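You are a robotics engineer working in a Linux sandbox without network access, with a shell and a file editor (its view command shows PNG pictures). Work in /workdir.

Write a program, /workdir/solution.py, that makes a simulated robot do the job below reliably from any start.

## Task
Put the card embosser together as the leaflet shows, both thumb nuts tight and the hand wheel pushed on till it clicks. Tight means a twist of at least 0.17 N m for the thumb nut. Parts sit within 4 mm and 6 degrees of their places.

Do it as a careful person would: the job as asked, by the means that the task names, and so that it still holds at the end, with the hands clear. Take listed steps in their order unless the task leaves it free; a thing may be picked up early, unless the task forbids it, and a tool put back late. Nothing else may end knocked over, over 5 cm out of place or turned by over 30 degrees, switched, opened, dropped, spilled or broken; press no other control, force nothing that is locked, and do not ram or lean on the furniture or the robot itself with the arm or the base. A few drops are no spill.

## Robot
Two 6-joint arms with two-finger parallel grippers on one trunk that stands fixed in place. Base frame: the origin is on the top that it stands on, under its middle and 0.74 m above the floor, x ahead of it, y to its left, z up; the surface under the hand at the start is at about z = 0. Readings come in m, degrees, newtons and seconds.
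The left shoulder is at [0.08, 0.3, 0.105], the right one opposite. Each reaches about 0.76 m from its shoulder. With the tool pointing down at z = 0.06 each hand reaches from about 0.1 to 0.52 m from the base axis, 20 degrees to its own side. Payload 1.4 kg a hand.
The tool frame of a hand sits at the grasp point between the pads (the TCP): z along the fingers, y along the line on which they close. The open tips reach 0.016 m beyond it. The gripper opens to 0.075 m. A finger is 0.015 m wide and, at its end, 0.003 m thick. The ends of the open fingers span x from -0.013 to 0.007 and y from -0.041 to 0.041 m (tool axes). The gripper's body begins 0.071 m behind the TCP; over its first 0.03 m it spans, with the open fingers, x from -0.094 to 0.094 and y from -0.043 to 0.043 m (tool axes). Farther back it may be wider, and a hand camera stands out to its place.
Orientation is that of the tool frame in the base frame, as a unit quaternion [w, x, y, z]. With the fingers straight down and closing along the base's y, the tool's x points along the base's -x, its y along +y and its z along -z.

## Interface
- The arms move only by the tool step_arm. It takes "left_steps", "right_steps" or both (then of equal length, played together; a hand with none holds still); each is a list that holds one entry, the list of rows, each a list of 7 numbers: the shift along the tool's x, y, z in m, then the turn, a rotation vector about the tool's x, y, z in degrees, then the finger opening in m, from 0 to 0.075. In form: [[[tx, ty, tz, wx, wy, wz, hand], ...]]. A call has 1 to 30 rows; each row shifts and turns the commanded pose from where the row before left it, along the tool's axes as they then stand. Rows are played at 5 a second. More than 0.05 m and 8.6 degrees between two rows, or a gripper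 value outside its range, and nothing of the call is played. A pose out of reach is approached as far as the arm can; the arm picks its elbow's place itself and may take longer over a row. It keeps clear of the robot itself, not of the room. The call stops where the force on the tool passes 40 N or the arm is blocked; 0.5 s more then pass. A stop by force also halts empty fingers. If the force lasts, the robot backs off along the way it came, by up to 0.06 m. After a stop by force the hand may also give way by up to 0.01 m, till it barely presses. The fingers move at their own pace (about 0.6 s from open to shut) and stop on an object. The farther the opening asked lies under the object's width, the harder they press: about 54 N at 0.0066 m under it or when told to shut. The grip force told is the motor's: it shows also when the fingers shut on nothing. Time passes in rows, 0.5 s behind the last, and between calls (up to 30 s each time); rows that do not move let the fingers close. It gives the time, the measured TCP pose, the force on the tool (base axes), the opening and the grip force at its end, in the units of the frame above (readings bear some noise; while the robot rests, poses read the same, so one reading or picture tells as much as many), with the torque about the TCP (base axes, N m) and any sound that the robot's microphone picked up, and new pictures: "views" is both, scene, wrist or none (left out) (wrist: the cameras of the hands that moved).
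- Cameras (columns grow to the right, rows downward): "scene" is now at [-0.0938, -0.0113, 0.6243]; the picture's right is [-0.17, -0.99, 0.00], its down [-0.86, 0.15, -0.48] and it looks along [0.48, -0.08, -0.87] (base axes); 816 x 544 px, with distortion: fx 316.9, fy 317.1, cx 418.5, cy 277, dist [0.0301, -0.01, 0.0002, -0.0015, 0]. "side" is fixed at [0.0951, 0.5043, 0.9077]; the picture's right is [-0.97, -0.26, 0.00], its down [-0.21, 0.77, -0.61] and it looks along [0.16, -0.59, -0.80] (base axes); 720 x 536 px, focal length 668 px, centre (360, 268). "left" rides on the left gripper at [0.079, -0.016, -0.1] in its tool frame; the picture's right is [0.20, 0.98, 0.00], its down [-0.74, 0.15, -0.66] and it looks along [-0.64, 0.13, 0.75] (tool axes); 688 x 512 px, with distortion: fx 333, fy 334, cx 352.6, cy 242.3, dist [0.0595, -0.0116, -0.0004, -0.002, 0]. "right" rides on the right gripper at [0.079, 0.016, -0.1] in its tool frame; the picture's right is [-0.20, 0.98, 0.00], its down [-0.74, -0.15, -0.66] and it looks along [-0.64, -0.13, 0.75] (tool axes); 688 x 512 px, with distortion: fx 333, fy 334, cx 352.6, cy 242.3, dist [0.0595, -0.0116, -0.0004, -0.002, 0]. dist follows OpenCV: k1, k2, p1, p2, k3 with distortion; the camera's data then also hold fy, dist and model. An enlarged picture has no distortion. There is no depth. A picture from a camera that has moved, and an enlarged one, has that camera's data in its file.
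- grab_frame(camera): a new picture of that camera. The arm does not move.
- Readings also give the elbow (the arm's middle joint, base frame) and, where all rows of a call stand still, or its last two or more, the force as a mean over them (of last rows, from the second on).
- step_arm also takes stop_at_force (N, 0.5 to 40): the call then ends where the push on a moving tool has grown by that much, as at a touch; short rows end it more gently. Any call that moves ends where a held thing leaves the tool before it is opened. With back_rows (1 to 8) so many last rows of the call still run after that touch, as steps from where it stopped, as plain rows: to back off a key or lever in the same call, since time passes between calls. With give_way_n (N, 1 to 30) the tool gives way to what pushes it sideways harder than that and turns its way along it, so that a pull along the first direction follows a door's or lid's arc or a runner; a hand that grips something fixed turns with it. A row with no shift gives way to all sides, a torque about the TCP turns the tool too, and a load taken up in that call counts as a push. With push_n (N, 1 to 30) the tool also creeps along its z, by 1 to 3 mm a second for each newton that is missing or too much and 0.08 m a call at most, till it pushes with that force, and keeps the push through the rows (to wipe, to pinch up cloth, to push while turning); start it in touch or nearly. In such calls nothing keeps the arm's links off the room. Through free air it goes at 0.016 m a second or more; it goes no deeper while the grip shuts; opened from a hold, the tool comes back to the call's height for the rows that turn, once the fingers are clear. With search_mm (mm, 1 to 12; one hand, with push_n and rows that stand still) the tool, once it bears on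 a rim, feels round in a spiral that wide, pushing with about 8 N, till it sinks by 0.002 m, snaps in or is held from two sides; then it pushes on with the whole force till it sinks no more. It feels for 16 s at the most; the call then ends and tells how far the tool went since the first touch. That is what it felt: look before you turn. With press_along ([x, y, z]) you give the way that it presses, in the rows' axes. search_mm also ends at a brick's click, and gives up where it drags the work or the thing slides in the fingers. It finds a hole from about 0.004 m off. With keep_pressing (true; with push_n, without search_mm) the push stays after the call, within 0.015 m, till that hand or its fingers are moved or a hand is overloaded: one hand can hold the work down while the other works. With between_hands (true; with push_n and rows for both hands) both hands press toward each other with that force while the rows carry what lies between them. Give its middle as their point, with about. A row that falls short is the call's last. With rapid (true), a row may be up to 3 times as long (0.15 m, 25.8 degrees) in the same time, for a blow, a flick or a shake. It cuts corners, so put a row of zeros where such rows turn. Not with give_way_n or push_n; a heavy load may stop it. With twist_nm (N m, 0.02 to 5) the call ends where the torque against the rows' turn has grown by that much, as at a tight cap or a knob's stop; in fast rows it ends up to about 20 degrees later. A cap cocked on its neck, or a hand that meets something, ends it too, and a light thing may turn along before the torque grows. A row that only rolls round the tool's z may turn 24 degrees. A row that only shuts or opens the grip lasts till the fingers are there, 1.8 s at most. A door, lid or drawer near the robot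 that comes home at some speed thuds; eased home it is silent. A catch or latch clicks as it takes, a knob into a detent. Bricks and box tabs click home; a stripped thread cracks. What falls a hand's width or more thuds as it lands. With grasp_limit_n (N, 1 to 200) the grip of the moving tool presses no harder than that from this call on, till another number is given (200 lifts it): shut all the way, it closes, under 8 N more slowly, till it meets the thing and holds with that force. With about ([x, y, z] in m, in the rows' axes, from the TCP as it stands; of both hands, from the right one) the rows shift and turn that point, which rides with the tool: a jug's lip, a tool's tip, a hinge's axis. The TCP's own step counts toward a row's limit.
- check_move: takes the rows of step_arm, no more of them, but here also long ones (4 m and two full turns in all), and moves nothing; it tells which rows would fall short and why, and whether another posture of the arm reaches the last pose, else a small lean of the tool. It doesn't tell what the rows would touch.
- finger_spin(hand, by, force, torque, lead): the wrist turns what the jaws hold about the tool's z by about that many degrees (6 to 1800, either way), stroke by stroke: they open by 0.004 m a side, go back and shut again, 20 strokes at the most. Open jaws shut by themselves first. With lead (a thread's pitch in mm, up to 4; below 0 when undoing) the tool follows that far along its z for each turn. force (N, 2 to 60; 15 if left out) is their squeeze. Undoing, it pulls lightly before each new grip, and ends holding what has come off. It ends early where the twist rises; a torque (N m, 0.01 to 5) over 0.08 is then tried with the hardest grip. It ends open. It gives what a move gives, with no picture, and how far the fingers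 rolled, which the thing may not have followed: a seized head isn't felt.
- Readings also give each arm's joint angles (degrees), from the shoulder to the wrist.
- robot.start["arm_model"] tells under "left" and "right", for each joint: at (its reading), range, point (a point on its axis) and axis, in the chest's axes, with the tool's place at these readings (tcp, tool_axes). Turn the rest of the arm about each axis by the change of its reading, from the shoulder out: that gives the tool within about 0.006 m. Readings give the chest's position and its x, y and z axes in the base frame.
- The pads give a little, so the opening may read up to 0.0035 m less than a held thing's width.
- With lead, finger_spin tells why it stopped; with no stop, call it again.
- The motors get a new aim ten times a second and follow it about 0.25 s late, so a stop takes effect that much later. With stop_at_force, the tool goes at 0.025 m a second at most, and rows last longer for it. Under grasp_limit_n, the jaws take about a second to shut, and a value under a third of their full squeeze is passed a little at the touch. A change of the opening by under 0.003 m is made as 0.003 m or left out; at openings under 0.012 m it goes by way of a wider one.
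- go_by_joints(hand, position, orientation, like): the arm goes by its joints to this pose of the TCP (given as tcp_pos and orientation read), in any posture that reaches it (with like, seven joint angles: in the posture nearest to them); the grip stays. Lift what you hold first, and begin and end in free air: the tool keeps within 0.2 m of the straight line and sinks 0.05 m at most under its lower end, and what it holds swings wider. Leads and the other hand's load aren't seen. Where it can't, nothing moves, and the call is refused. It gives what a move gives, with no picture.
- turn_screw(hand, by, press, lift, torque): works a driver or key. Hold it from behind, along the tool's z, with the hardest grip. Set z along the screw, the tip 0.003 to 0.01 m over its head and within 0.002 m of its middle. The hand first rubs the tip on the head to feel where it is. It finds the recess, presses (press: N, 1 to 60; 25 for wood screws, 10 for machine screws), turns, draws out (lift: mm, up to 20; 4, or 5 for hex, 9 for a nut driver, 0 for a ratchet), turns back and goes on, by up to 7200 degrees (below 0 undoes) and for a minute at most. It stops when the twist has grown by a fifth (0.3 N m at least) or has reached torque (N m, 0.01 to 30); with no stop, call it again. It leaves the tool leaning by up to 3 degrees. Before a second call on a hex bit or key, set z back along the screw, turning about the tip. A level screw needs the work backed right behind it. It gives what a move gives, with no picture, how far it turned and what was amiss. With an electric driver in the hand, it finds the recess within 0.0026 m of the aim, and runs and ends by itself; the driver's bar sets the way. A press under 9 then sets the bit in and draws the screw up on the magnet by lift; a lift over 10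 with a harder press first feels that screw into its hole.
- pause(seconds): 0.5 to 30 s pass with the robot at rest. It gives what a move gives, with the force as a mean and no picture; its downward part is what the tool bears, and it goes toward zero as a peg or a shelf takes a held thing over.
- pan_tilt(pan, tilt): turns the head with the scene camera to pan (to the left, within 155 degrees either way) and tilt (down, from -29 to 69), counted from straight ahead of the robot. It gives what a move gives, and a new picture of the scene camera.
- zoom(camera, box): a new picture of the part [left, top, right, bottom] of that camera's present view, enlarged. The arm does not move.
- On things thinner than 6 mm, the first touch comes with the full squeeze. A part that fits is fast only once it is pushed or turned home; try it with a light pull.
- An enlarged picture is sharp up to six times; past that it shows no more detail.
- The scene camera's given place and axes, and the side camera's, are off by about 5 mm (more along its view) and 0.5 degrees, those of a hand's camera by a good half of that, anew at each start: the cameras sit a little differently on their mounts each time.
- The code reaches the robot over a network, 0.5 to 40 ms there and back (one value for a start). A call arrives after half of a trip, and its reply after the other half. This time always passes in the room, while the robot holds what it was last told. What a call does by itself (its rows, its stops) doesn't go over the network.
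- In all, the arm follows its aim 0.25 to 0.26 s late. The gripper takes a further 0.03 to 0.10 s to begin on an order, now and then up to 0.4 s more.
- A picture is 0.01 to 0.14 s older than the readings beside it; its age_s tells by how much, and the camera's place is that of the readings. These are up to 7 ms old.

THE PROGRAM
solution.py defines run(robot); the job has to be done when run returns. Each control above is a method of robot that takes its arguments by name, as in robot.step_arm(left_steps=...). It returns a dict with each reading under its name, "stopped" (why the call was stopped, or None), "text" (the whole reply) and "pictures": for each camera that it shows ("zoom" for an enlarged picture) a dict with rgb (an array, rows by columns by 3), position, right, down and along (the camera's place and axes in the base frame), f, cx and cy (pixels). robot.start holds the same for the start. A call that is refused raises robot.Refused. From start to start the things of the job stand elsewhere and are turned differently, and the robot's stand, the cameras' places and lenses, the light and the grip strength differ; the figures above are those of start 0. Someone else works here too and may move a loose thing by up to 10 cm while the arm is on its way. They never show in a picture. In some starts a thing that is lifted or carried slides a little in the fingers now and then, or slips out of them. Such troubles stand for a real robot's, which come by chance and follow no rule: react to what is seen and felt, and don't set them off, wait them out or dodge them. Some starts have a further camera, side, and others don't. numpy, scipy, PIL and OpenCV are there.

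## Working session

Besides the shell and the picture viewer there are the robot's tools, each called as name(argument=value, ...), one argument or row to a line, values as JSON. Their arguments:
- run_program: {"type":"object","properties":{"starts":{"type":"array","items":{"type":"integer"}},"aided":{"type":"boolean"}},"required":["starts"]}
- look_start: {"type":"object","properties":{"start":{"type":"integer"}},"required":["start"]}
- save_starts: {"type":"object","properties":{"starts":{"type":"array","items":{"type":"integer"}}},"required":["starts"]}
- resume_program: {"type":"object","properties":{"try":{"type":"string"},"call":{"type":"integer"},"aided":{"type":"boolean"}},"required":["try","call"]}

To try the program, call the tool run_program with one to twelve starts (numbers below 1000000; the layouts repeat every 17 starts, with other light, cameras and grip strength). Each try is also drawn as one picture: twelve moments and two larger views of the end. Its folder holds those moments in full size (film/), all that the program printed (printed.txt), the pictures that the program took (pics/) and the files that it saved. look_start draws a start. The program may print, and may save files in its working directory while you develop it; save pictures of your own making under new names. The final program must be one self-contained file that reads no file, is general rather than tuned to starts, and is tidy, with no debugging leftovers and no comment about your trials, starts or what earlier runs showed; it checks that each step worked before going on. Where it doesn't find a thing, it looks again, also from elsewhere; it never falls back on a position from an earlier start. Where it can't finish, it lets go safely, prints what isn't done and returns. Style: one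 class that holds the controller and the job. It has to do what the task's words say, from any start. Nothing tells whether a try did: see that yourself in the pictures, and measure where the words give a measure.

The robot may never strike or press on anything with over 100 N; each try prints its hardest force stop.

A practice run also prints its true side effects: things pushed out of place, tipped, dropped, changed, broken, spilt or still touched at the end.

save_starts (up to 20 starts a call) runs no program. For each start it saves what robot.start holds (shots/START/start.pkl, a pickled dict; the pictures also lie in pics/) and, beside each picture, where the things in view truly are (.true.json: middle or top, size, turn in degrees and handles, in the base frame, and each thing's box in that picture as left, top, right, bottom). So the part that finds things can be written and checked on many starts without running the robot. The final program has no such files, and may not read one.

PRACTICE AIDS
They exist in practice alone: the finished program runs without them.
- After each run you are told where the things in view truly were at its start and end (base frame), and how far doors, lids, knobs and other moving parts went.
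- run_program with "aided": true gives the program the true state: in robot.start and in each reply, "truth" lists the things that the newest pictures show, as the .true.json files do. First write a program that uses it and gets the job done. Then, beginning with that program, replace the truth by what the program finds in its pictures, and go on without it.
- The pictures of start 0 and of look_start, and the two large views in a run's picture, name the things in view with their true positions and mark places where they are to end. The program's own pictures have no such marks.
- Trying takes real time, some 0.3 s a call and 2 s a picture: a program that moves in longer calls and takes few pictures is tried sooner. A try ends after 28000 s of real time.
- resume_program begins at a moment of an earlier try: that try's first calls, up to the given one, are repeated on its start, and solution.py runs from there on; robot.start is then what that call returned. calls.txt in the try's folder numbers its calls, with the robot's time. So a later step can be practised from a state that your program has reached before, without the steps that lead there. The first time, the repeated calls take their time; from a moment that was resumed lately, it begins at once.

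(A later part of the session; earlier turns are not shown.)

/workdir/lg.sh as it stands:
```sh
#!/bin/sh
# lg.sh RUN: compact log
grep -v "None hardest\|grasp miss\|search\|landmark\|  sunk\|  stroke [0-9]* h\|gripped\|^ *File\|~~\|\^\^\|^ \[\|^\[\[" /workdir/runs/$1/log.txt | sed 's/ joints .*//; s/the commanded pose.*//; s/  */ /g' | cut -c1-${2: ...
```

run_program(
  starts=[19,22,23,31,42,43,44,45,46,49,50,52],
)

```text
start 19: the program ran to its end; ended at 1958 s after 726 calls; force stops 0; side effects: none; picture: runs/043_start19/film.png
truly, at the start (base frame, m): rubber roller middle [0.351, -0.272, 0.022], turned -173.0 degrees; fluted roller middle [0.415, -0.273, 0.022], turned -173.0 degrees; bearing block middle [0.229, -0.305, 0.016], turned -83.0 degrees; pressure block middle [0.182, -0.311, 0.015], turned -83.0 degrees; bearing block middle [0.235, -0.349, 0.016], turned -83.0 degrees; pressure block middle [0.188, -0.355, 0.015], turned -83.0 degrees; bridge plate middle [0.28, -0.246, 0.018], turned -83.0 degrees; feed table middle [0.187, -0.228, 0.03], turned -83.0 degrees; thumb nut middle [0.243, -0.395, 0.013], turned -83.0 degrees; thumb nut middle [0.193, -0.401, 0.013], turned -83.0 degrees; hand wheel middle [0.296, -0.373, 0.032], turned 7.0 degrees; parts board middle [0.303, -0.283, 0.007], turned -83.0 degrees; leaflet middle [0.584, -0.22, 0.133], turned -90.0 degrees; tie ribbon middle [0.314, 0.155, 0.001]; leaflet middle [0.584, 0.21, 0.133], turned -90.0 degrees; leaflet middle [0.584, 0.64, 0.133], turned -90.0 degrees
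truly, at the end (base frame, m): rubber roller middle [0.33, -0.006, 0.046], turned 0.0 degrees; fluted roller middle [0.33, -0.014, 0.078], turned -180.0 degrees; bearing block middle [0.33, 0.045, 0.062], turned 90.0 degrees; pressure block middle [0.33, 0.045, 0.093], turned -90.0 degrees; bearing block middle [0.33, -0.075, 0.062], turned -90.0 degrees; pressure block middle [0.33, -0.075, 0.093], turned -90.0 degrees; bridge plate middle [0.331, -0.015, 0.106], turned -90.0 degrees; feed table middle [0.276, -0.015, 0.038], turned -90.0 degrees; thumb nut middle [0.313, -0.075, 0.117], turned 158.0 degrees; thumb nut middle [0.347, 0.045, 0.117], turned 114.0 degrees; hand wheel middle [0.33, 0.066, 0.046], turned 180.0 degrees; tie ribbon middle [0.314, 0.155, 0.001]; leaflet middle [0.584, 0.21, 0.133], turned -90.0 degrees; parts board middle [0.303, -0.283, 0.007], turned -83.0 degrees; leaflet middle [0.584, -0.22, 0.133], turned -90.0 degrees; leaflet middle [0.584, 0.64, 0.133], turned -90.0 degrees
== call 726 t 1958 real 1030 end unfitted []

start 22: the program ran to its end; ended at 1821 s after 686 calls; force stops 0; side effects: none; picture: runs/043_start22/film.png
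truly, at the start (base frame, m): rubber roller middle [0.361, -0.277, 0.022], turned 178.0 degrees; fluted roller middle [0.424, -0.288, 0.022], turned 178.0 degrees; bearing block middle [0.236, -0.29, 0.016], turned -92.0 degrees; pressure block middle [0.189, -0.288, 0.015], turned -92.0 degrees; bearing block middle [0.234, -0.335, 0.016], turned -92.0 degrees; pressure block middle [0.188, -0.333, 0.015], turned -92.0 degrees; bridge plate middle [0.295, -0.24, 0.018], turned -92.0 degrees; feed table middle [0.206, -0.207, 0.03], turned -92.0 degrees; thumb nut middle [0.235, -0.381, 0.013], turned -92.0 degrees; thumb nut middle [0.185, -0.379, 0.013], turned -92.0 degrees; hand wheel middle [0.292, -0.368, 0.032], turned -2.0 degrees; parts board middle [0.312, -0.28, 0.007], turned -92.0 degrees; leaflet middle [0.584, -0.22, 0.133], turned -90.0 degrees; tie ribbon middle [0.314, 0.155, 0.001]; leaflet middle [0.584, 0.21, 0.133], turned -90.0 degrees; leaflet middle [0.584, 0.64, 0.133], turned -90.0 degrees
truly, at the end (base frame, m): rubber roller middle [0.33, -0.006, 0.046], turned 0.0 degrees; fluted roller middle [0.33, -0.015, 0.078], turned -180.0 degrees; bearing block middle [0.33, -0.075, 0.062], turned -90.0 degrees; pressure block middle [0.33, -0.075, 0.093], turned -90.0 degrees; bearing block middle [0.33, 0.045, 0.062], turned -90.0 degrees; pressure block middle [0.33, 0.045, 0.093], turned -90.0 degrees; bridge plate middle [0.331, -0.015, 0.106], turned -90.0 degrees; feed table middle [0.276, -0.015, 0.038], turned -90.0 degrees; thumb nut middle [0.347, 0.045, 0.117], turned 150.0 degrees; thumb nut middle [0.313, -0.075, 0.117], turned -110.0 degrees; hand wheel middle [0.33, 0.067, 0.046], turned 180.0 degrees; tie ribbon middle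 [0.314, 0.155, 0.001]; leaflet middle [0.584, 0.21, 0.133], turned -90.0 degrees; parts board middle [0.312, -0.28, 0.007], turned -92.0 degrees; leaflet middle [0.584, -0.22, 0.133], turned -90.0 degrees; leaflet middle [0.584, 0.64, 0.133], turned -90.0 degrees
== call 686 t 1821 real 963 end unfitted []

start 23: the program ran to its end; ended at 1776 s after 654 calls; force stops 0; side effects: none; picture: runs/043_start23/film.png
truly, at the start (base frame, m): rubber roller middle [0.409, -0.317, 0.022], turned 175.0 degrees; fluted roller middle [0.471, -0.332, 0.022], turned 175.0 degrees; bearing block middle [0.283, -0.322, 0.016], turned -95.0 degrees; pressure block middle [0.236, -0.318, 0.015], turned -95.0 degrees; bearing block middle [0.279, -0.367, 0.016], turned -95.0 degrees; pressure block middle [0.232, -0.363, 0.015], turned -95.0 degrees; bridge plate middle [0.346, -0.276, 0.018], turned -95.0 degrees; feed table middle [0.259, -0.237, 0.03], turned -95.0 degrees; thumb nut middle [0.277, -0.413, 0.013], turned -95.0 degrees; thumb nut middle [0.227, -0.408, 0.013], turned -95.0 degrees; hand wheel middle [0.334, -0.403, 0.032], turned -5.0 degrees; parts board middle [0.36, -0.317, 0.007], turned -95.0 degrees; tie ribbon middle [0.364, 0.105, 0.001]; leaflet middle [0.634, -0.27, 0.133], turned -90.0 degrees; leaflet middle [0.634, 0.16, 0.133], turned -90.0 degrees; leaflet middle [0.634, 0.59, 0.133], turned -90.0 degrees
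truly, at the end (base frame, m): rubber roller middle [0.38, -0.056, 0.046], turned 0.0 degrees; fluted roller middle [0.38, -0.067, 0.078], turned -180.0 degrees; bearing block middle [0.38, -0.125, 0.062], turned -90.0 degrees; pressure block middle [0.38, -0.005, 0.093], turned -90.0 degrees; bearing block middle [0.38, -0.005, 0.062], turned -89.0 degrees; pressure block middle [0.38, -0.125, 0.093], turned -90.0 degrees; bridge plate middle [0.381, -0.065, 0.106], turned -90.0 degrees; feed table middle [0.326, -0.065, 0.038], turned -90.0 degrees; thumb nut middle [0.397, -0.005, 0.117], turned -114.0 degrees; thumb nut middle [0.363, -0.125, 0.117], turned -118.0 degrees; hand wheel middle [0.38, 0.016, 0.046], turned -180.0 degrees; tie ribbon middle [0.364, 0.105, 0.001]; leaflet middle [0.634, 0.16, 0.133], turned -90.0 degrees; parts board middle [0.36, -0.317, 0.007], turned -95.0 degrees; leaflet middle [0.634, -0.27, 0.133], turned -90.0 degrees; leaflet middle [0.634, 0.59, 0.133], turned -90.0 degrees
== call 654 t 1776 real 923 end unfitted []

start 31: the program ran to its end; ended at 339 s after 143 calls; force stops 0; side effects: none; picture: runs/043_start31/film.png
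truly, at the start (base frame, m): rubber roller middle [0.37, -0.283, 0.022], turned -179.0 degrees; fluted roller middle [0.433, -0.291, 0.022], turned -179.0 degrees; bearing block middle [0.245, -0.303, 0.016], turned -89.0 degrees; pressure block middle [0.198, -0.304, 0.015], turned -89.0 degrees; bearing block middle [0.246, -0.348, 0.016], turned -89.0 degrees; pressure block middle [0.199, -0.349, 0.015], turned -89.0 degrees; bridge plate middle [0.302, -0.249, 0.018], turned -89.0 degrees; feed table middle [0.211, -0.222, 0.03], turned -89.0 degrees; thumb nut middle [0.249, -0.394, 0.013], turned -89.0 degrees; thumb nut middle [0.199, -0.395, 0.013], turned -89.0 degrees; hand wheel middle [0.305, -0.377, 0.032], turned 1.0 degrees; parts board middle [0.321, -0.289, 0.007], turned -89.0 degrees; leaflet middle [0.584, -0.22, 0.133], turned -90.0 degrees; tie ribbon middle [0.314, 0.155, 0.001]; leaflet middle [0.584, 0.21, 0.133], turned -90.0 degrees; leaflet middle [0.584, 0.64, 0.133], turned -90.0 degrees
truly, at the end (base frame, m): rubber roller middle [0.33, -0.006, 0.046], turned 0.0 degrees; fluted roller middle [0.433, -0.291, 0.022], turned -179.0 degrees; bearing block middle [0.33, 0.045, 0.062], turned 90.0 degrees; pressure block middle [0.198, -0.304, 0.015], turned -89.0 degrees; bearing block middle [0.33, -0.075, 0.062], turned -90.0 degrees; pressure block middle [0.199, -0.349, 0.015], turned -89.0 degrees; bridge plate middle [0.302, -0.249, 0.018], turned -89.0 degrees; feed table middle [0.276, -0.015, 0.038], turned -90.0 degrees; thumb nut middle [0.249, -0.394, 0.013], turned -89.0 degrees; thumb nut middle [0.199, -0.395, 0.013], turned -89.0 degrees; hand wheel middle [0.305, -0.377, 0.032], turned 1.0 degrees; tie ribbon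 middle [0.314, 0.155, 0.001]; leaflet middle [0.584, 0.21, 0.133], turned -90.0 degrees; leaflet middle [0.584, 0.64, 0.133], turned -90.0 degrees
EXC RuntimeError("the bearing block can't be fitted")
== call 143 t 339 real 303 end unfitted ['bearing block', 'fluted roller']

start 42: the program ran to its end; ended at 1729 s after 659 calls; force stops 0; side effects: none; picture: runs/043_start42/film.png
truly, at the start (base frame, m): rubber roller middle [0.391, -0.275, 0.022], turned -171.0 degrees; fluted roller middle [0.455, -0.275, 0.022], turned -171.0 degrees; bearing block middle [0.27, -0.311, 0.016], turned -81.0 degrees; pressure block middle [0.223, -0.318, 0.015], turned -81.0 degrees; bearing block middle [0.277, -0.356, 0.016], turned -81.0 degrees; pressure block middle [0.23, -0.363, 0.015], turned -81.0 degrees; bridge plate middle [0.319, -0.251, 0.018], turned -81.0 degrees; feed table middle [0.226, -0.235, 0.03], turned -81.0 degrees; thumb nut middle [0.286, -0.401, 0.013], turned -81.0 degrees; thumb nut middle [0.236, -0.409, 0.013], turned -81.0 degrees; hand wheel middle [0.339, -0.377, 0.032], turned 9.0 degrees; parts board middle [0.343, -0.288, 0.007], turned -81.0 degrees; tie ribbon middle [0.364, 0.105, 0.001]; leaflet middle [0.634, -0.27, 0.133], turned -90.0 degrees; leaflet middle [0.634, 0.16, 0.133], turned -90.0 degrees; leaflet middle [0.634, 0.59, 0.133], turned -90.0 degrees
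truly, at the end (base frame, m): rubber roller middle [0.38, -0.056, 0.046], turned -180.0 degrees; fluted roller middle [0.38, -0.064, 0.078], turned -180.0 degrees; bearing block middle [0.38, -0.125, 0.062], turned -90.0 degrees; pressure block middle [0.38, -0.005, 0.093], turned -90.0 degrees; bearing block middle [0.38, -0.005, 0.062], turned -90.0 degrees; pressure block middle [0.38, -0.125, 0.093], turned -90.0 degrees; bridge plate middle [0.381, -0.064, 0.106], turned -90.0 degrees; feed table middle [0.326, -0.065, 0.038], turned -90.0 degrees; thumb nut middle [0.397, -0.005, 0.117], turned -84.0 degrees; thumb nut middle [0.363, -0.125, 0.117], turned -95.0 degrees; hand wheel middle [0.38, 0.016, 0.046], turned -180.0 degrees; tie ribbon middle [0.364, 0.105, 0.001]; leaflet middle [0.634, 0.16, 0.133], turned -90.0 degrees; parts board middle [0.343, -0.288, 0.007], turned -81.0 degrees; leaflet middle [0.634, -0.27, 0.133], turned -90.0 degrees; leaflet middle [0.634, 0.59, 0.133], turned -90.0 degrees
== call 659 t 1729 real 906 end unfitted []

start 43: the program ran to its end; ended at 1 s after 2 calls; force stops 0; side effects: none; picture: runs/043_start43/film.png
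truly, at the start (base frame, m): rubber roller middle [0.404, -0.273, 0.022], turned -180.0 degrees; fluted roller middle [0.467, -0.283, 0.022], turned -180.0 degrees; bearing block middle [0.279, -0.291, 0.016], turned -90.0 degrees; pressure block middle [0.232, -0.291, 0.015], turned -90.0 degrees; bearing block middle [0.279, -0.336, 0.016], turned -90.0 degrees; pressure block middle [0.232, -0.336, 0.015], turned -90.0 degrees; bridge plate middle [0.337, -0.239, 0.018], turned -90.0 degrees; feed table middle [0.246, -0.209, 0.03], turned -90.0 degrees; thumb nut middle [0.282, -0.382, 0.013], turned -90.0 degrees; thumb nut middle [0.232, -0.382, 0.013], turned -90.0 degrees; hand wheel middle [0.338, -0.367, 0.032], turned 0.0 degrees; parts board middle [0.355, -0.279, 0.007], turned -90.0 degrees; tie ribbon middle [0.364, 0.105, 0.001]; leaflet middle [0.634, -0.27, 0.133], turned -90.0 degrees; leaflet middle [0.634, 0.16, 0.133], turned -90.0 degrees; leaflet middle [0.634, 0.59, 0.133], turned -90.0 degrees
truly, at the end (base frame, m): rubber roller middle [0.404, -0.273, 0.022], turned -180.0 degrees; fluted roller middle [0.467, -0.283, 0.022], turned -180.0 degrees; bearing block middle [0.279, -0.291, 0.016], turned -90.0 degrees; pressure block middle [0.232, -0.291, 0.015], turned -90.0 degrees; bearing block middle [0.279, -0.336, 0.016], turned -90.0 degrees; pressure block middle [0.232, -0.336, 0.015], turned -90.0 degrees; bridge plate middle [0.337, -0.239, 0.018], turned -90.0 degrees; feed table middle [0.246, -0.209, 0.03], turned -90.0 degrees; thumb nut middle [0.282, -0.382, 0.013], turned -90.0 degrees; thumb nut middle [0.232, -0.382, 0.013], turned -90.0 degrees; hand wheel middle [0.338, -0.367, 0.032], turned 0.0 degrees;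 parts board middle [0.355, -0.279, 0.007], turned -90.0 degrees; tie ribbon middle [0.364, 0.105, 0.001]; leaflet middle [0.634, -0.27, 0.133], turned -90.0 degrees; leaflet middle [0.634, 0.16, 0.133], turned -90.0 degrees; leaflet middle [0.634, 0.59, 0.133], turned -90.0 degrees
EXC Refused('0.0751 is not a number from 0 to 0.075')
== call 2 t 1 real 0 end unfitted ['feed table', 'rubber roller']

start 44: the program ran to its end; ended at 1848 s after 697 calls; force stops 0; side effects: none; picture: runs/043_start44/film.png
truly, at the start (base frame, m): rubber roller middle [0.399, -0.281, 0.022], turned -167.0 degrees; fluted roller middle [0.462, -0.277, 0.022], turned -167.0 degrees; bearing block middle [0.281, -0.327, 0.016], turned -77.0 degrees; pressure block middle [0.235, -0.338, 0.015], turned -77.0 degrees; bearing block middle [0.291, -0.371, 0.016], turned -77.0 degrees; pressure block middle [0.245, -0.382, 0.015], turned -77.0 degrees; bridge plate middle [0.325, -0.263, 0.018], turned -77.0 degrees; feed table middle [0.231, -0.255, 0.03], turned -77.0 degrees; thumb nut middle [0.304, -0.415, 0.013], turned -77.0 degrees; thumb nut middle [0.255, -0.427, 0.013], turned -77.0 degrees; hand wheel middle [0.355, -0.387, 0.032], turned 13.0 degrees; parts board middle [0.352, -0.298, 0.007], turned -77.0 degrees; tie ribbon middle [0.364, 0.105, 0.001]; leaflet middle [0.634, -0.27, 0.133], turned -90.0 degrees; leaflet middle [0.634, 0.16, 0.133], turned -90.0 degrees; leaflet middle [0.634, 0.59, 0.133], turned -90.0 degrees
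truly, at the end (base frame, m): rubber roller middle [0.38, -0.056, 0.046], turned 180.0 degrees; fluted roller middle [0.38, -0.066, 0.078], turned -180.0 degrees; bearing block middle [0.38, -0.005, 0.062], turned -90.0 degrees; pressure block middle [0.38, -0.005, 0.093], turned -90.0 degrees; bearing block middle [0.38, -0.125, 0.062], turned -90.0 degrees; pressure block middle [0.38, -0.125, 0.093], turned -90.0 degrees; bridge plate middle [0.38, -0.065, 0.106], turned -90.0 degrees; feed table middle [0.326, -0.065, 0.038], turned -90.0 degrees; thumb nut middle [0.363, -0.125, 0.117], turned -110.0 degrees; thumb nut middle [0.397, -0.005, 0.117], turned -82.0 degrees; hand wheel middle [0.38, 0.016, 0.046], turned 180.0 degrees; tie ribbon middle [0.364, 0.105, 0.001]; leaflet middle [0.634, 0.16, 0.133], turned -90.0 degrees; parts board middle [0.352, -0.298, 0.007], turned -77.0 degrees; leaflet middle [0.634, -0.27, 0.133], turned -90.0 degrees; leaflet middle [0.634, 0.59, 0.133], turned -90.0 degrees
== call 697 t 1848 real 974 end unfitted []

start 45: the program ran to its end; ended at 2234 s after 884 calls; force stops 2, the hardest at 44 N; side effects: none; picture: runs/043_start45/film.png
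truly, at the start (base frame, m): rubber roller middle [0.383, -0.305, 0.022], turned 171.0 degrees; fluted roller middle [0.443, -0.325, 0.022], turned 171.0 degrees; bearing block middle [0.257, -0.301, 0.016], turned -99.0 degrees; pressure block middle [0.21, -0.294, 0.015], turned -99.0 degrees; bearing block middle [0.249, -0.346, 0.016], turned -99.0 degrees; pressure block middle [0.203, -0.338, 0.015], turned -99.0 degrees; bridge plate middle [0.322, -0.26, 0.018], turned -99.0 degrees; feed table middle [0.238, -0.215, 0.03], turned -99.0 degrees; thumb nut middle [0.244, -0.391, 0.013], turned -99.0 degrees; thumb nut middle [0.194, -0.383, 0.013], turned -99.0 degrees; hand wheel middle [0.301, -0.386, 0.032], turned -9.0 degrees; parts board middle [0.333, -0.302, 0.007], turned -99.0 degrees; tie ribbon middle [0.364, 0.105, 0.001]; leaflet middle [0.634, -0.27, 0.133], turned -90.0 degrees; leaflet middle [0.634, 0.16, 0.133], turned -90.0 degrees; leaflet middle [0.634, 0.59, 0.133], turned -90.0 degrees
truly, at the end (base frame, m): rubber roller middle [0.38, -0.076, 0.046], turned 0.0 degrees; fluted roller middle [0.38, -0.064, 0.078], turned 180.0 degrees; bearing block middle [0.38, -0.005, 0.062], turned -90.0 degrees; pressure block middle [0.38, -0.125, 0.093], turned 90.0 degrees; bearing block middle [0.38, -0.125, 0.062], turned -90.0 degrees; pressure block middle [0.38, -0.005, 0.093], turned -90.0 degrees; bridge plate middle [0.38, -0.065, 0.106], turned -90.0 degrees; feed table middle [0.326, -0.065, 0.038], turned -90.0 degrees; thumb nut middle [0.363, -0.125, 0.117], turned -119.0 degrees; thumb nut middle [0.397, -0.005, 0.117], turned -125.0 degrees; hand wheel middle [0.371, 0.143, 0.01], turned 162.0 degrees; tie ribbon middle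 [0.363, 0.104, 0.001]; parts board middle [0.333, -0.302, 0.007], turned -99.0 degrees; leaflet middle [0.634, -0.27, 0.133], turned -90.0 degrees; leaflet middle [0.635, 0.16, 0.133], turned -90.0 degrees; leaflet middle [0.634, 0.59, 0.133], turned -90.0 degrees
EXC RuntimeError("the hand wheel can't be fitted")
== call 884 t 2234 real 1159 end unfitted ['hand wheel']

start 46: the program ran to its end; ended at 1 s after 2 calls; force stops 0; side effects: none; picture: runs/043_start46/film.png
truly, at the start (base frame, m): rubber roller middle [0.412, -0.283, 0.022], turned 178.0 degrees; fluted roller middle [0.475, -0.295, 0.022], turned 178.0 degrees; bearing block middle [0.287, -0.295, 0.016], turned -92.0 degrees; pressure block middle [0.24, -0.293, 0.015], turned -92.0 degrees; bearing block middle [0.285, -0.339, 0.016], turned -92.0 degrees; pressure block middle [0.238, -0.338, 0.015], turned -92.0 degrees; bridge plate middle [0.347, -0.245, 0.018], turned -92.0 degrees; feed table middle [0.258, -0.211, 0.03], turned -92.0 degrees; thumb nut middle [0.285, -0.386, 0.013], turned -92.0 degrees; thumb nut middle [0.235, -0.383, 0.013], turned -92.0 degrees; hand wheel middle [0.341, -0.373, 0.032], turned -2.0 degrees; parts board middle [0.363, -0.286, 0.007], turned -92.0 degrees; tie ribbon middle [0.364, 0.105, 0.001]; leaflet middle [0.634, -0.27, 0.133], turned -90.0 degrees; leaflet middle [0.634, 0.16, 0.133], turned -90.0 degrees; leaflet middle [0.634, 0.59, 0.133], turned -90.0 degrees
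truly, at the end (base frame, m): rubber roller middle [0.412, -0.283, 0.022], turned 178.0 degrees; fluted roller middle [0.475, -0.295, 0.022], turned 178.0 degrees; bearing block middle [0.287, -0.295, 0.016], turned -92.0 degrees; pressure block middle [0.24, -0.293, 0.015], turned -92.0 degrees; bearing block middle [0.285, -0.339, 0.016], turned -92.0 degrees; pressure block middle [0.238, -0.338, 0.015], turned -92.0 degrees; bridge plate middle [0.347, -0.245, 0.018], turned -92.0 degrees; feed table middle [0.258, -0.211, 0.03], turned -92.0 degrees; thumb nut middle [0.285, -0.386, 0.013], turned -92.0 degrees; thumb nut middle [0.235, -0.383, 0.013], turned -92.0 degrees; hand wheel middle [0.341, -0.373, 0.032], turned -2.0 degrees; parts board middle [0.363, -0.286, 0.007], turned -92.0 degrees; tie ribbon middle [0.364, 0.105, 0.001]; leaflet middle [0.634, -0.27, 0.133], turned -90.0 degrees; leaflet middle [0.634, 0.16, 0.133], turned -90.0 degrees; leaflet middle [0.634, 0.59, 0.133], turned -90.0 degrees
EXC Refused('0.0751 is not a number from 0 to 0.075')
== call 2 t 1 real 1 end unfitted ['feed table', 'rubber roller']

start 49: the program ran to its end; ended at 1715 s after 630 calls; force stops 0; side effects: none; picture: runs/043_start49/film.png
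truly, at the start (base frame, m): rubber roller middle [0.406, -0.321, 0.022], turned 179.0 degrees; fluted roller middle [0.468, -0.331, 0.022], turned 179.0 degrees; bearing block middle [0.28, -0.336, 0.016], turned -91.0 degrees; pressure block middle [0.233, -0.335, 0.015], turned -91.0 degrees; bearing block middle [0.28, -0.381, 0.016], turned -91.0 degrees; pressure block middle [0.233, -0.38, 0.015], turned -91.0 degrees; bridge plate middle [0.339, -0.285, 0.018], turned -91.0 degrees; feed table middle [0.249, -0.254, 0.03], turned -91.0 degrees; thumb nut middle [0.281, -0.427, 0.013], turned -91.0 degrees; thumb nut middle [0.231, -0.426, 0.013], turned -91.0 degrees; hand wheel middle [0.337, -0.413, 0.032], turned -1.0 degrees; parts board middle [0.356, -0.325, 0.007], turned -91.0 degrees; tie ribbon middle [0.364, 0.105, 0.001]; leaflet middle [0.634, -0.27, 0.133], turned -90.0 degrees; leaflet middle [0.634, 0.16, 0.133], turned -90.0 degrees; leaflet middle [0.634, 0.59, 0.133], turned -90.0 degrees
truly, at the end (base frame, m): rubber roller middle [0.38, -0.056, 0.046], turned 0.0 degrees; fluted roller middle [0.38, -0.067, 0.078], turned -180.0 degrees; bearing block middle [0.38, -0.125, 0.062], turned -90.0 degrees; pressure block middle [0.38, -0.005, 0.093], turned -90.0 degrees; bearing block middle [0.38, -0.005, 0.062], turned -90.0 degrees; pressure block middle [0.38, -0.125, 0.093], turned -90.0 degrees; bridge plate middle [0.38, -0.064, 0.106], turned -91.0 degrees; feed table middle [0.326, -0.065, 0.038], turned -90.0 degrees; thumb nut middle [0.397, -0.005, 0.117], turned -32.0 degrees; thumb nut middle [0.363, -0.125, 0.117], turned -118.0 degrees; hand wheel middle [0.38, 0.016, 0.046], turned 180.0 degrees; tie ribbon middle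 [0.364, 0.105, 0.001]; leaflet middle [0.634, 0.16, 0.133], turned -90.0 degrees; parts board middle [0.356, -0.325, 0.007], turned -91.0 degrees; leaflet middle [0.634, -0.27, 0.133], turned -90.0 degrees; leaflet middle [0.634, 0.59, 0.133], turned -90.0 degrees
== call 630 t 1715 real 893 end unfitted []

start 50: the program ran to its end; ended at 2126 s after 839 calls; force stops 0; side effects: none; picture: runs/043_start50/film.png
truly, at the start (base frame, m): rubber roller middle [0.413, -0.316, 0.022], turned -179.0 degrees; fluted roller middle [0.476, -0.325, 0.022], turned -179.0 degrees; bearing block middle [0.288, -0.335, 0.016], turned -89.0 degrees; pressure block middle [0.241, -0.336, 0.015], turned -89.0 degrees; bearing block middle [0.289, -0.38, 0.016], turned -89.0 degrees; pressure block middle [0.242, -0.381, 0.015], turned -89.0 degrees; bridge plate middle [0.345, -0.282, 0.018], turned -89.0 degrees; feed table middle [0.255, -0.254, 0.03], turned -89.0 degrees; thumb nut middle [0.291, -0.426, 0.013], turned -89.0 degrees; thumb nut middle [0.241, -0.427, 0.013], turned -89.0 degrees; hand wheel middle [0.347, -0.41, 0.032], turned 1.0 degrees; parts board middle [0.364, -0.322, 0.007], turned -89.0 degrees; tie ribbon middle [0.364, 0.105, 0.001]; leaflet middle [0.634, -0.27, 0.133], turned -90.0 degrees; leaflet middle [0.634, 0.16, 0.133], turned -90.0 degrees; leaflet middle [0.634, 0.59, 0.133], turned -90.0 degrees
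truly, at the end (base frame, m): rubber roller middle [0.38, -0.076, 0.046], turned 0.0 degrees; fluted roller middle [0.38, -0.064, 0.078], turned 180.0 degrees; bearing block middle [0.38, -0.125, 0.062], turned -90.0 degrees; pressure block middle [0.38, -0.005, 0.093], turned -90.0 degrees; bearing block middle [0.38, -0.005, 0.062], turned -90.0 degrees; pressure block middle [0.38, -0.125, 0.093], turned -90.0 degrees; bridge plate middle [0.379, -0.064, 0.106], turned -90.0 degrees; feed table middle [0.326, -0.065, 0.038], turned -90.0 degrees; thumb nut middle [0.363, -0.125, 0.117], turned -141.0 degrees; thumb nut middle [0.397, -0.005, 0.117], turned -83.0 degrees; hand wheel middle [0.385, 0.067, 0.009], turned 141.0 degrees; tie ribbon middle [0.364, 0.105, 0.001]; parts board middle [0.364, -0.322, 0.007], turned -89.0 degrees; leaflet middle [0.634, 0.16, 0.133], turned -90.0 degrees; leaflet middle [0.634, -0.27, 0.133], turned -90.0 degrees; leaflet middle [0.634, 0.59, 0.133], turned -90.0 degrees
EXC RuntimeError("the hand wheel can't be fitted")
== call 839 t 2126 real 1104 end unfitted ['hand wheel']

start 52: the program ran to its end; ended at 1702 s after 633 calls; force stops 0; side effects: none; picture: runs/043_start52/film.png
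truly, at the start (base frame, m): rubber roller middle [0.406, -0.261, 0.022], turned -179.0 degrees; fluted roller middle [0.469, -0.27, 0.022], turned -179.0 degrees; bearing block middle [0.281, -0.28, 0.016], turned -89.0 degrees; pressure block middle [0.234, -0.281, 0.015], turned -89.0 degrees; bearing block middle [0.281, -0.325, 0.016], turned -89.0 degrees; pressure block middle [0.234, -0.326, 0.015], turned -89.0 degrees; bridge plate middle [0.338, -0.227, 0.018], turned -89.0 degrees; feed table middle [0.247, -0.199, 0.03], turned -89.0 degrees; thumb nut middle [0.284, -0.371, 0.013], turned -89.0 degrees; thumb nut middle [0.234, -0.372, 0.013], turned -89.0 degrees; hand wheel middle [0.34, -0.355, 0.032], turned 1.0 degrees; parts board middle [0.356, -0.267, 0.007], turned -89.0 degrees; tie ribbon middle [0.364, 0.105, 0.001]; leaflet middle [0.634, -0.27, 0.133], turned -90.0 degrees; leaflet middle [0.634, 0.16, 0.133], turned -90.0 degrees; leaflet middle [0.634, 0.59, 0.133], turned -90.0 degrees
truly, at the end (base frame, m): rubber roller middle [0.38, -0.056, 0.046], turned 0.0 degrees; fluted roller middle [0.38, -0.063, 0.078], turned 180.0 degrees; bearing block middle [0.38, -0.005, 0.062], turned -90.0 degrees; pressure block middle [0.38, -0.125, 0.093], turned -90.0 degrees; bearing block middle [0.38, -0.125, 0.062], turned -90.0 degrees; pressure block middle [0.38, -0.005, 0.093], turned -90.0 degrees; bridge plate middle [0.38, -0.065, 0.106], turned -90.0 degrees; feed table middle [0.326, -0.065, 0.038], turned -90.0 degrees; thumb nut middle [0.363, -0.125, 0.117], turned -102.0 degrees; thumb nut middle [0.397, -0.005, 0.117], turned -120.0 degrees; hand wheel middle [0.38, 0.016, 0.046], turned 180.0 degrees; tie ribbon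 middle [0.364, 0.105, 0.001]; parts board middle [0.356, -0.267, 0.007], turned -89.0 degrees; leaflet middle [0.634, 0.16, 0.133], turned -90.0 degrees; leaflet middle [0.634, -0.27, 0.133], turned -90.0 degrees; leaflet middle [0.634, 0.59, 0.133], turned -90.0 degrees
== call 633 t 1702 real 881 end unfitted []
```

```bash
cd /workdir; for s in 45 50; do echo "--- $s"; grep "search" runs/043_start$s/log.txt | head -14| cut -c1-150; ./lg.sh 043_start$s | sed -n 4,22p; done; echo --- 31;  ./lg.sh 043_start31 220 | tail -42
```

```text
--- 45
   search 3 frame 7.5s match 0.91 colour 0.98 share 0.99 [390.3 -43.1  13.1] [ 3.8 -3.7 -1.8]
   search 16 rubber roller 21.1s match 0.88 colour 1.00 share 0.65 [ 365.3 -319.3   19.4] [  0.5   5.1 169.8]
   search 16 bridge plate 24.7s match 0.92 colour 1.00 share 1.00 [ 306.  -262.5   13.5] [-0.9 -0.1 -9.4]
   search 16 fluted roller 14.2s match 0.92 colour 1.00 share 1.00 [ 427.9 -330.    19.2] [-0.1 -0.1 -9. ]
   search 16 feed table 4.2s match 0.84 colour 1.00 share 0.74 [ 221.5 -218.8    3.4] [-0.7  0.2 -9.3]
   search 16 hand wheel 3.2s match 0.82 colour 1.00 share 0.79 [ 284.8 -389.6   31.3] [ 0.6  0.1 -9.2]
   search 16 bearing block 1.4s match 0.95 colour 1.00 share 1.00 [ 231.5 -352.     2.4] [ -0.7   0.3 -10.7]
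   search 16 bearing block 1.0s match 0.94 colour 1.00 share 1.00 [ 239.  -307.     1.5] [ -0.9   0.1 -10.5]
   search 16 pressure block 1.1s match 0.85 colour 1.00 share 1.00 [ 184.8 -343.9    3.1] [-0.8  0.2 -9.1]
   search 16 pressure block 0.7s match 0.84 colour 1.00 share 1.00 [ 193.  -297.9    3.6] [-0.  -0.3 -8.8]
   search 16 thumb nut 0.3s match 0.99 colour 1.00 share 1.00 [ 226.  -397.2    4.3] [-0.7 -0.7 -0.2]
   search 16 thumb nut 0.2s match 0.91 colour 1.00 share 1.00 [ 178.2 -386.2    6.7] [-1.1  0.6 -0. ]
   search 135 bearing block 0.8s match 0.87 colour 1.00 share 1.00 [ 238.4 -216.9    2.6] [ -1.   -0.3 -19.5]
   search 755 hand wheel 0.2s None
 plan feed table ease 4.0 [-0. -1.2 53.1] [ 7.9 -7.9 89.8] [ 221.5 -218.8 3.4] [-0.7 0.2 -9.3]
 line up 33 height 1.6 off [-0.49 0.91 0.25]
 seen in 4.7
 down -0.1 [0.0, -0.5, 0.8]
 seen down -0.3
 placed 42 [('0.82 0.91', '[-0. 0.2 -0.5] [ 0.1 -0.2 0.3]'), ('0.82 0.91', '[-0. 0.2 -0.5] [ 0.1 -0.2 0.3]')]
== call 44 t 103 real 138 rubber roller
 plan rubber roller ease 3.9 [-0. -2. 7.4] [ 11.8 -11.8 89.4] [ 365.3 -319.3 19.4] [ 0.5 5.1 169.8]
 see 60 rubber roller NONE
 see 60 rubber roller NONE
 see 60 rubber roller NONE
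 see 60 rubber roller NONE
Trying again: the rubber roller isn't to be seen in the fingers.
== call 60 t 143 real 160 rubber roller
 plan rubber roller ease 3.9 [-0. -3.3 7. ] [ 19.6 -19.6 88.4] [ 362.5 -315.8 18.9] [ 2.6 2.5 170.9]
 line up 88 height 0.8 off [-0.33 -1.46 0.3 ]
 seen in 5.6
 down 4.6 [-0.3, -1.2, -0.1]
 seen down 4.3
--- 50
   search 3 frame 2.2s match 0.89 colour 0.98 share 1.00 [381.  -51.6  10.7] [ 2.2 -0.2 -1.7]
   search 16 rubber roller 19.8s match 0.91 colour 1.00 share 0.72 [ 405.9 -334.5   18. ] [  0.    3.1 179.5]
   search 16 bridge plate 25.8s match 1.00 colour 1.00 share 0.85 [ 338.1 -288.7   11.8] [-0.9  0.  -0. ]
   search 16 fluted roller 18.1s match 0.95 colour 1.00 share 1.00 [ 469.1 -334.5   18. ] [ 0.3 -0.1  0.4]
   search 16 feed table 6.0s match 0.86 colour 1.00 share 1.00 [ 247.3 -259.2    3.1] [-0.7  0.9  0.2]
   search 16 hand wheel 1.5s None
   search 16 bearing block 2.7s match 0.96 colour 1.00 share 1.00 [ 279.3 -342.2    2.8] [-0.5  0.7 -1.3]
   search 16 bearing block 2.0s match 0.94 colour 1.00 share 1.00 [ 279.3 -387.9    3. ] [-0.3  0.4 -0.3]
   search 16 pressure block 1.6s match 0.89 colour 1.00 share 1.00 [ 232.2 -387.4    4. ] [-0.6  0.6 -1.7]
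   search 16 pressure block 1.6s match 0.80 colour 0.97 share 0.88 [ 232.3 -341.9    3.5] [-0.5  0.3 -1.2]
   search 16 thumb nut 1.5s match 0.98 colour 1.00 share 1.00 [ 281.  -434.1    3.7] [-0.2 -0.3 -0.4]
   search 16 thumb nut 1.5s match 0.98 colour 1.00 share 1.00 [ 231.4 -432.     5.8] [-0.3 -0.  -0.1]
   search 18 hand wheel 1.5s match 0.86 colour 1.00 share 0.78 [ 339.7 -417.2   30.4] [-0.2  0.   1.5]
   search 681 hand wheel 0.4s None
 plan feed table ease 4.0 [-0. -1.2 53.1] [ 7.9 -7.9 89.8] [ 247.3 -259.2 3.1] [-0.7 0.9 0.2]
 line up 33 height 4.5 off [-0.31 -0.24 0.13]
 seen in 5.8
 down -0.1 [0.8, 0.3, 1.1]
 seen down -0.2
 placed 41 [('0.83 0.91', '[ 0.2 0.1 -0.4] [ 0.1 -0. -0.1]'), ('0.83 0.91', '[ 0.2 0.1 -0.4] [ 0.1 -0. -0.1]')]
== call 43 t 99 real 142 rubber roller
 plan rubber roller ease 3.9 [-0. -2.6 7.2] [ 15.7 -15.7 89. ] [ 405.9 -334.5 18. ] [ 0. 3.1 179.5]
 line up 59 height 4.6 off [ 0.88 -0.26 0.19]
 seen in 4.7
 down 1.3 [0.6, 0.6, -1.2]
 seen down -0.2
 placed 68 [('0.77 0.57', '[-0.1 -2.2 -0.6] [ 0.8 -0.5 0.3]'), ('0.77 0.57', '[-0.1 -1.9 -0.7] [ 0.5 -0.7 0.3]')]
== call 68 t 156 real 181 bearing block
 plan bearing block ease 3.6 [-1.9 0. 26.5] [ 0. -10. 0.] [ 279.3 -342.2 2.8] [-0.5 0.7 -1.3]
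 line up 83 height 1.9 off [-1.06 1.68 0.48]
 line up 85 height 6.2 off [ 1.84 -1.52 0.49]
 line up 87 height 6.1 off [-0.42 1.46 0.48]
 line up 89 height 7.5 off [ 1.27 -1.38 0.48]
--- 31
 plan bearing block ease 2.5 [-3.8 0. 26. ] [ 0. -20. 0.] [338.8 40.7 60.3] [ 11.6 -2.2 178.4]
 see 125 bearing block NONE
== call 125 t 285 real 251 bearing block
 plan bearing block ease -3.5 [ 1.9 0. 26.5] [ 0. 10. 0.] [ 199.4 -385.8 4.6] [-0.1 0.9 1.7]
 stage -2.6 ('[-0. 0. 26.7] [ 0. -0. 0.]', '[192. -53.9 -0. ] [ 0. 0. -0.6]')
Trying again: the bearing block is out of reach.
== call 136 t 302 real 266 bearing block
 plan bearing block ease -3.5 [ 1.9 0. 26.5] [ 0. 10. 0.] [ 199.4 -385.8 4.6] [-0.1 0.9 1.7]
 stage -2.6 ('[-0. 0. 26.7] [ 0. -0. 0.]', '[192. -53.9 -0. ] [ 0. 0. -0.6]')
Trying again: the bearing block is out of reach.
== call 137 t 308 real 271 bearing block
 plan bearing block ease -3.5 [ 1.9 0. 26.5] [ 0. 10. 0.] [ 199.4 -385.8 4.6] [-0.1 0.9 1.7]
 stage -2.6 ('[-0. 0. 26.7] [ 0. -0. 0.]', '[192. -53.9 -0. ] [ 0. 0. -0.6]')
Trying again: the bearing block is out of reach.
== call 138 t 313 real 277 bearing block
 plan bearing block ease -3.5 [ 1.9 0. 26.5] [ 0. 10. 0.] [ 199.4 -385.8 4.6] [-0.1 0.9 1.7]
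 stage -2.6 ('[-0. 0. 26.7] [ 0. -0. 0.]', '[192. -53.9 -0. ] [ 0. 0. -0.6]')
Trying again: the bearing block is out of reach.
== call 139 t 318 real 282 bearing block
 plan bearing block ease -3.5 [ 1.9 0. 26.5] [ 0. 10. 0.] [ 199.4 -385.8 4.6] [-0.1 0.9 1.7]
 stage -2.6 ('[-0. 0. 26.7] [ 0. -0. 0.]', '[192. -53.9 -0. ] [ 0. 0. -0.6]')
Trying again: the bearing block is out of reach.
== call 140 t 323 real 287 bearing block
 plan bearing block ease -3.5 [ 1.9 0. 26.5] [ 0. 10. 0.] [ 199.4 -385.8 4.6] [-0.1 0.9 1.7]
 stage -2.6 ('[-0. 0. 26.7] [ 0. -0. 0.]', '[192. -53.9 -0. ] [ 0. 0. -0.6]')
Trying again: the bearing block is out of reach.
== call 141 t 329 real 292 bearing block
 plan bearing block ease -3.5 [ 1.9 0. 26.5] [ 0. 10. 0.] [ 199.4 -385.8 4.6] [-0.1 0.9 1.7]
 stage -2.6 ('[-0. 0. 26.7] [ 0. -0. 0.]', '[192. -53.9 -0. ] [ 0. 0. -0.6]')
Trying again: the bearing block is out of reach.
== call 142 t 333 real 298 bearing block
 plan bearing block ease -3.5 [ 1.9 0. 26.5] [ 0. 10. 0.] [ 199.4 -385.8 4.6] [-0.1 0.9 1.7]
 stage -2.6 ('[-0. 0. 26.7] [ 0. -0. 0.]', '[192. -53.9 -0. ] [ 0. 0. -0.6]')
Trying again: the bearing block is out of reach.
Traceback (most recent call last):
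RuntimeError: the bearing block can't be fitted

== call 143 t 339 real 303 end
```

```bash
cd /workdir; for s in 19 22 23 42 44 49 52 45 50; do echo "--- $s"; ./lg.sh 043_start$s 170 | grep -i "trying\|NONE\|^ !\|gauge\|push\|final\|stage\|shaken" | grep -v "torque grew" | head -32 | tr '\n' ';' | cut -c1-1500; echo; done
```

```text
--- 19
 stage 2.5 ('[ 1. 0. 26.7] [0. 5. 0.]', '[193.6 -52. -0.1] [ 0. 0. 179.6]'); stage 2.6 ('[ 0. 11. 25.3] [-11.8 11.8 89.4]', '[193.6 -52. -0.1] [ 0. 0. -0.4]'); stage 1.6 ('[-0. -8. 25.7] [ 0. -0. 90.]', '[193.6 -52. -0.1] [ 0. 0. -0.4]'); ! 305 step_arm None the right forearm leant on something, up to 6 N; ! 307 step_arm None the right forearm leant on something, up to 10 N; ! 309 step_arm None the right forearm leant on something, up to 14 N; ! 311 step_arm None the right forearm leant on something, up to 15 N;Trying again: the fingers don't get to the thumb nut.; ! 312 step_arm None the right forearm leant on something, up to 15 N; ! 313 step_arm None the right forearm leant on something, up to 20 N;Trying again: the fingers don't get to the thumb nut.; gauge -3.4 aside 8.8; final -0.031409518048503005; stage -0.7 ('[ 4.9 0. 20.1] [ 0. 25. 0.]', '[193.6 -52. -0.1] [ 0. 0. -60.4]'); gauge -4.3 aside 8.7; shaken 1.2 in 2.5; shaken 1.7 in 2.6; final 0.1996164483158286; stage 2.3 ('[0. 2.5 7.3] [-14.9 14.9 89.1]', '[193.6 -52. 25.9] [ 0. 0. -0.4]'); push 3 0.8 [-0.7, 2.6, -1.2]; push 3 1.2 [-1.2, 3.0, -0.7]; push 12 -0.6 [0.0, 11.7, -1.1]; ! 719 step_arm None heard: snap; push 17 -0.8 [-0.2, 13.4, -2.1];

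--- 22
 stage 2.2 ('[-0. 0. 26.7] [ 0. -0. 0.]', '[189.3 -50. -0. ] [0. 0. 0.2]'); stage 2.6 ('[-0. 8. 25.7] [ 0. -0. 90.]', '[189.3 -50. -0. ] [0. 0. 0.2]'); stage 2.2 ('[-0. 8. 25.7] [ 0. -0. 90.]', '[189.3 -50. -0. ] [0. 0. 0.2]'); gauge -2.6 aside 6.8; final 0.679405911817782; gauge -3.5 aside 7.8; final -0.029514174509276403; see 597 bridge plate NONE; see 597 bridge plate NONE; see 597 bridge plate NONE; see 599 hand wheel NONE; stage 2.3 ('[0. 2.5 7.3] [-14.9 14.9 89.1]', '[189.3 -50. 26. ] [0. 0. 0.2]'); ! 637 step_arm None right hand out of reach, approached as far as the arm can: row 14 (row 14: the arm would meet the other arm; short by 0.006 m and 2.0 degrees); ! 638 step_arm None right hand out of reach, approached as far as the arm can: row 1 (row 1: the arm would meet the other arm; short by 0.006 m and 1.0 degrees); push 3 3.3 [0.1, 2.6, -0.8]; push 3 1.2 [-1.7, -0.9, 0.1]; push 3 1.7 [0.4, 2.3, -0.8]; push 12 -0.1 [-0.6, 11.5, 0.1]; ! 679 step_arm None heard: snap; push 17 -1.2 [-0.2, 13.2, -0.6];

--- 23
 stage 2.6 ('[-0. 0. 25.7] [ 0. -0. 0.]', '[ 225.3 -102. -0.1] [ 0. 0. -0.3]'); gauge -4.5 aside 6.1; see 332 thumb nut NONE; see 416 thumb nut NONE; see 439 thumb nut NONE; final 0.6421097302326539; gauge -2.6 aside 6.8; final 0.1336593711171591; see 607 bridge plate NONE; see 607 bridge plate NONE; see 607 bridge plate NONE; stage -0.6 ('[-0. 0. 7.7] [ -0. -0. -90.]', '[ 235.2 -122.1 25.9] [ 0.1 30. -0.3]'); see 609 hand wheel NONE; push 3 1.1 [0.4, 1.5, -1.3]; push 3 0.4 [0.3, 3.9, -0.8]; push 12 -2.2 [-0.7, 12.1, -2.5]; push 17 -0.8 [0.7, 17.0, -1.8]; ! 647 step_arm None heard: snap; push 21 -1.6 [-1.1, 20.2, -1.3];

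--- 42
 stage 2.0 ('[-0. 8. 25.7] [ 0. -0. 90.]', '[ 249. -101.9 -0. ] [0. 0. 0.1]'); gauge -2.2 aside 5.9; see 393 thumb nut NONE; final 0.28934184028420185; gauge -2.2 aside 6.9; gauge -1.5 aside 5.9; gauge 0.3 aside 7.4; final 0.2950954264464428; see 625 bridge plate NONE; see 625 bridge plate NONE; see 625 bridge plate NONE; push 3 1.4 [0.3, 1.4, -1.3]; push 3 0.7 [0.2, 3.2, -0.9]; push 12 -1.6 [0.5, 11.1, -2.0]; ! 652 step_arm None heard: snap; push 17 -1.4 [-1.4, 14.6, -2.4];

--- 44
 see 93 bearing block NONE; placed 93 [('1.00 0.49', '[ 0.3 -0.5 0.4] [-0.2 1.2 0.3]'), None]; see 156 pressure block NONE; gauge -3.3 aside 7.0; final 0.7652368356891176; gauge -0.8 aside 7.8; shaken 1.2 in 0.1; shaken 1.7 in -0.2; gauge 0.3 aside 7.2; gauge -0.2 aside 8.0; shaken 1.2 in -0.3; shaken 1.7 in -0.7; gauge 0.3 aside 6.0; final 0.0792052533614418; see 652 bridge plate NONE; see 652 bridge plate NONE; see 652 bridge plate NONE; push 3 0.8 [-1.0, 0.7, -1.8]; push 3 0.5 [-0.7, 2.7, -2.1]; push 12 -1.5 [0.3, 11.5, -0.7]; push 17 -0.1 [-1.3, 15.2, -2.8]; ! 690 step_arm None heard: snap; push 21 -1.0 [-0.9, 18.8, -3.0];

--- 49
 stage 2.2 ('[-0. 0. 25.7] [ 0. -0. 0.]', '[236.1 -98.2 0. ] [0. 0. 0.4]'); gauge -1.7 aside 6.9; see 314 thumb nut NONE; final 0.6686814365299693; gauge -1.5 aside 5.3; final 0.3269804391706349; see 577 bridge plate NONE; see 577 bridge plate NONE; see 577 bridge plate NONE; push 3 1.6 [0.1, 2.6, -2.0]; push 3 0.1 [-0.2, 1.6, -1.4]; push 12 -0.6 [-0.4, 9.9, -3.4]; push 17 -0.0 [1.1, 15.2, -2.9]; ! 623 step_arm None heard: snap; push 21 -0.8 [-0.3, 18.6, -3.0];

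--- 52
 stage 2.6 ('[-0. 0. 25.7] [ 0. -0. 0.]', '[237.1 -99.5 -0.1] [0. 0. 0.4]'); stage 2.2 ('[-0. 0. 25.7] [ 0. -0. 0.]', '[237.1 -99.5 -0.1] [0. 0. 0.4]'); shaken 1.2 in 0.6; shaken 1.7 in 0.6; gauge -3.3 aside 6.1; final 0.7110526551096646; gauge -1.4 aside 7.2; final 0.4643746300403706; see 597 bridge plate NONE; see 597 bridge plate NONE; see 597 bridge plate NONE; push 3 1.2 [0.1, 2.7, -1.0]; push 3 0.3 [-0.3, 3.3, -1.4]; push 12 -1.4 [-0.5, 11.5, -1.0]; push 17 -0.7 [-0.5, 13.9, -2.1]; ! 626 step_arm None heard: snap; push 21 -1.0 [0.2, 19.4, -1.9];

--- 45
 see 60 rubber roller NONE; see 60 rubber roller NONE; see 60 rubber roller NONE; see 60 rubber roller NONE;Trying again: the rubber roller isn't to be seen in the fingers.; see 132 bearing block NONE; stage 2.6 ('[ 3. 0. 25.3] [ 0. 15. 0.]', '[ 219. -100.1 -0.4] [ -0. -0. -179.9]'); stage 2.6 ('[-0. 8. 25.7] [ 0. -0. 90.]', '[ 219. -100.1 -0.4] [0. 0. 0.1]'); gauge -3.4 aside 5.9; see 445 thumb nut NONE; final 0.7086722630492842; ! 491 step_arm None right hand out of reach, approached as far as the arm can: row 3 (row 3: the arm would meet the robot's body; short by 0.007 m and 1.0 degrees); ! 492 step_arm None right hand out of reach, approached as far as the arm can: row 1 (row 1: the arm would meet the robot's body; short by 0.013 m and 2.0 degrees); ! 494 step_arm None right hand out of reach, approached as far as the arm can: row 1 (row 1: the arm would meet the robot's body; short by 0.033 m and 3.0 degrees); ! 496 step_arm None right hand out of reach, approached as far as the arm can: row 1 (row 1: the arm would meet the robot's body; short by 0.043 m and 5.0 degrees); ! 498 step_arm None right hand out of reach, approached as far as the arm can: row 1 (row 1: the arm would meet the robot's body; short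 by 0.044 m and 6.0 degrees); ! 500 step_arm None right hand out of reach, approached as far as the arm can: row 1 (row 1: the arm would meet the robot's body; short by 0.043 m and 6.0 degrees);Trying again: the fingers don't get to the thumb nut.; gauge -1.7 aside 8.4;

--- 50
 see 155 fluted roller NONE; see 155 fluted roller NONE; see 155 fluted roller NONE;Trying again: the fluted roller isn't to be seen in the fingers.; see 158 fluted roller NONE; see 158 fluted roller NONE; see 158 fluted roller NONE; stage 2.2 ('[-0. 0. 25.7] [ 0. -0. 0.]', '[ 231.2 -103.5 0. ] [ 0. 0. -0.2]'); gauge -2.1 aside 7.5; final 0.6308592035753069; gauge 1.2 aside 7.7; shaken 1.2 in 7.0; final 0.1229761906630239; see 622 bridge plate NONE; see 622 bridge plate NONE; see 622 bridge plate NONE; push 3 -4.0 [0.2, -0.7, -1.1]; push 3 -2.8 [0.7, 2.2, -1.8]; push 12 -5.4 [-0.3, 7.6, -1.5]; push 17 -4.5 [1.0, 17.4, -0.2]; push 21 -4.3 [-0.6, 20.7, -1.5]; push 25 -4.1 [-0.2, 25.2, -1.7]; push 30 -5.5 [0.5, 27.9, -1.3]; see 676 hand wheel NONE; see 676 hand wheel NONE; placed 676 [None, None]; see 678 hand wheel NONE; see 678 hand wheel NONE; placed 678 [None, None];Trying again: the hand wheel isn't to be found.;Trying again: the hand wheel isn't to be found.;Trying again: the hand wheel isn't to be found.;
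```

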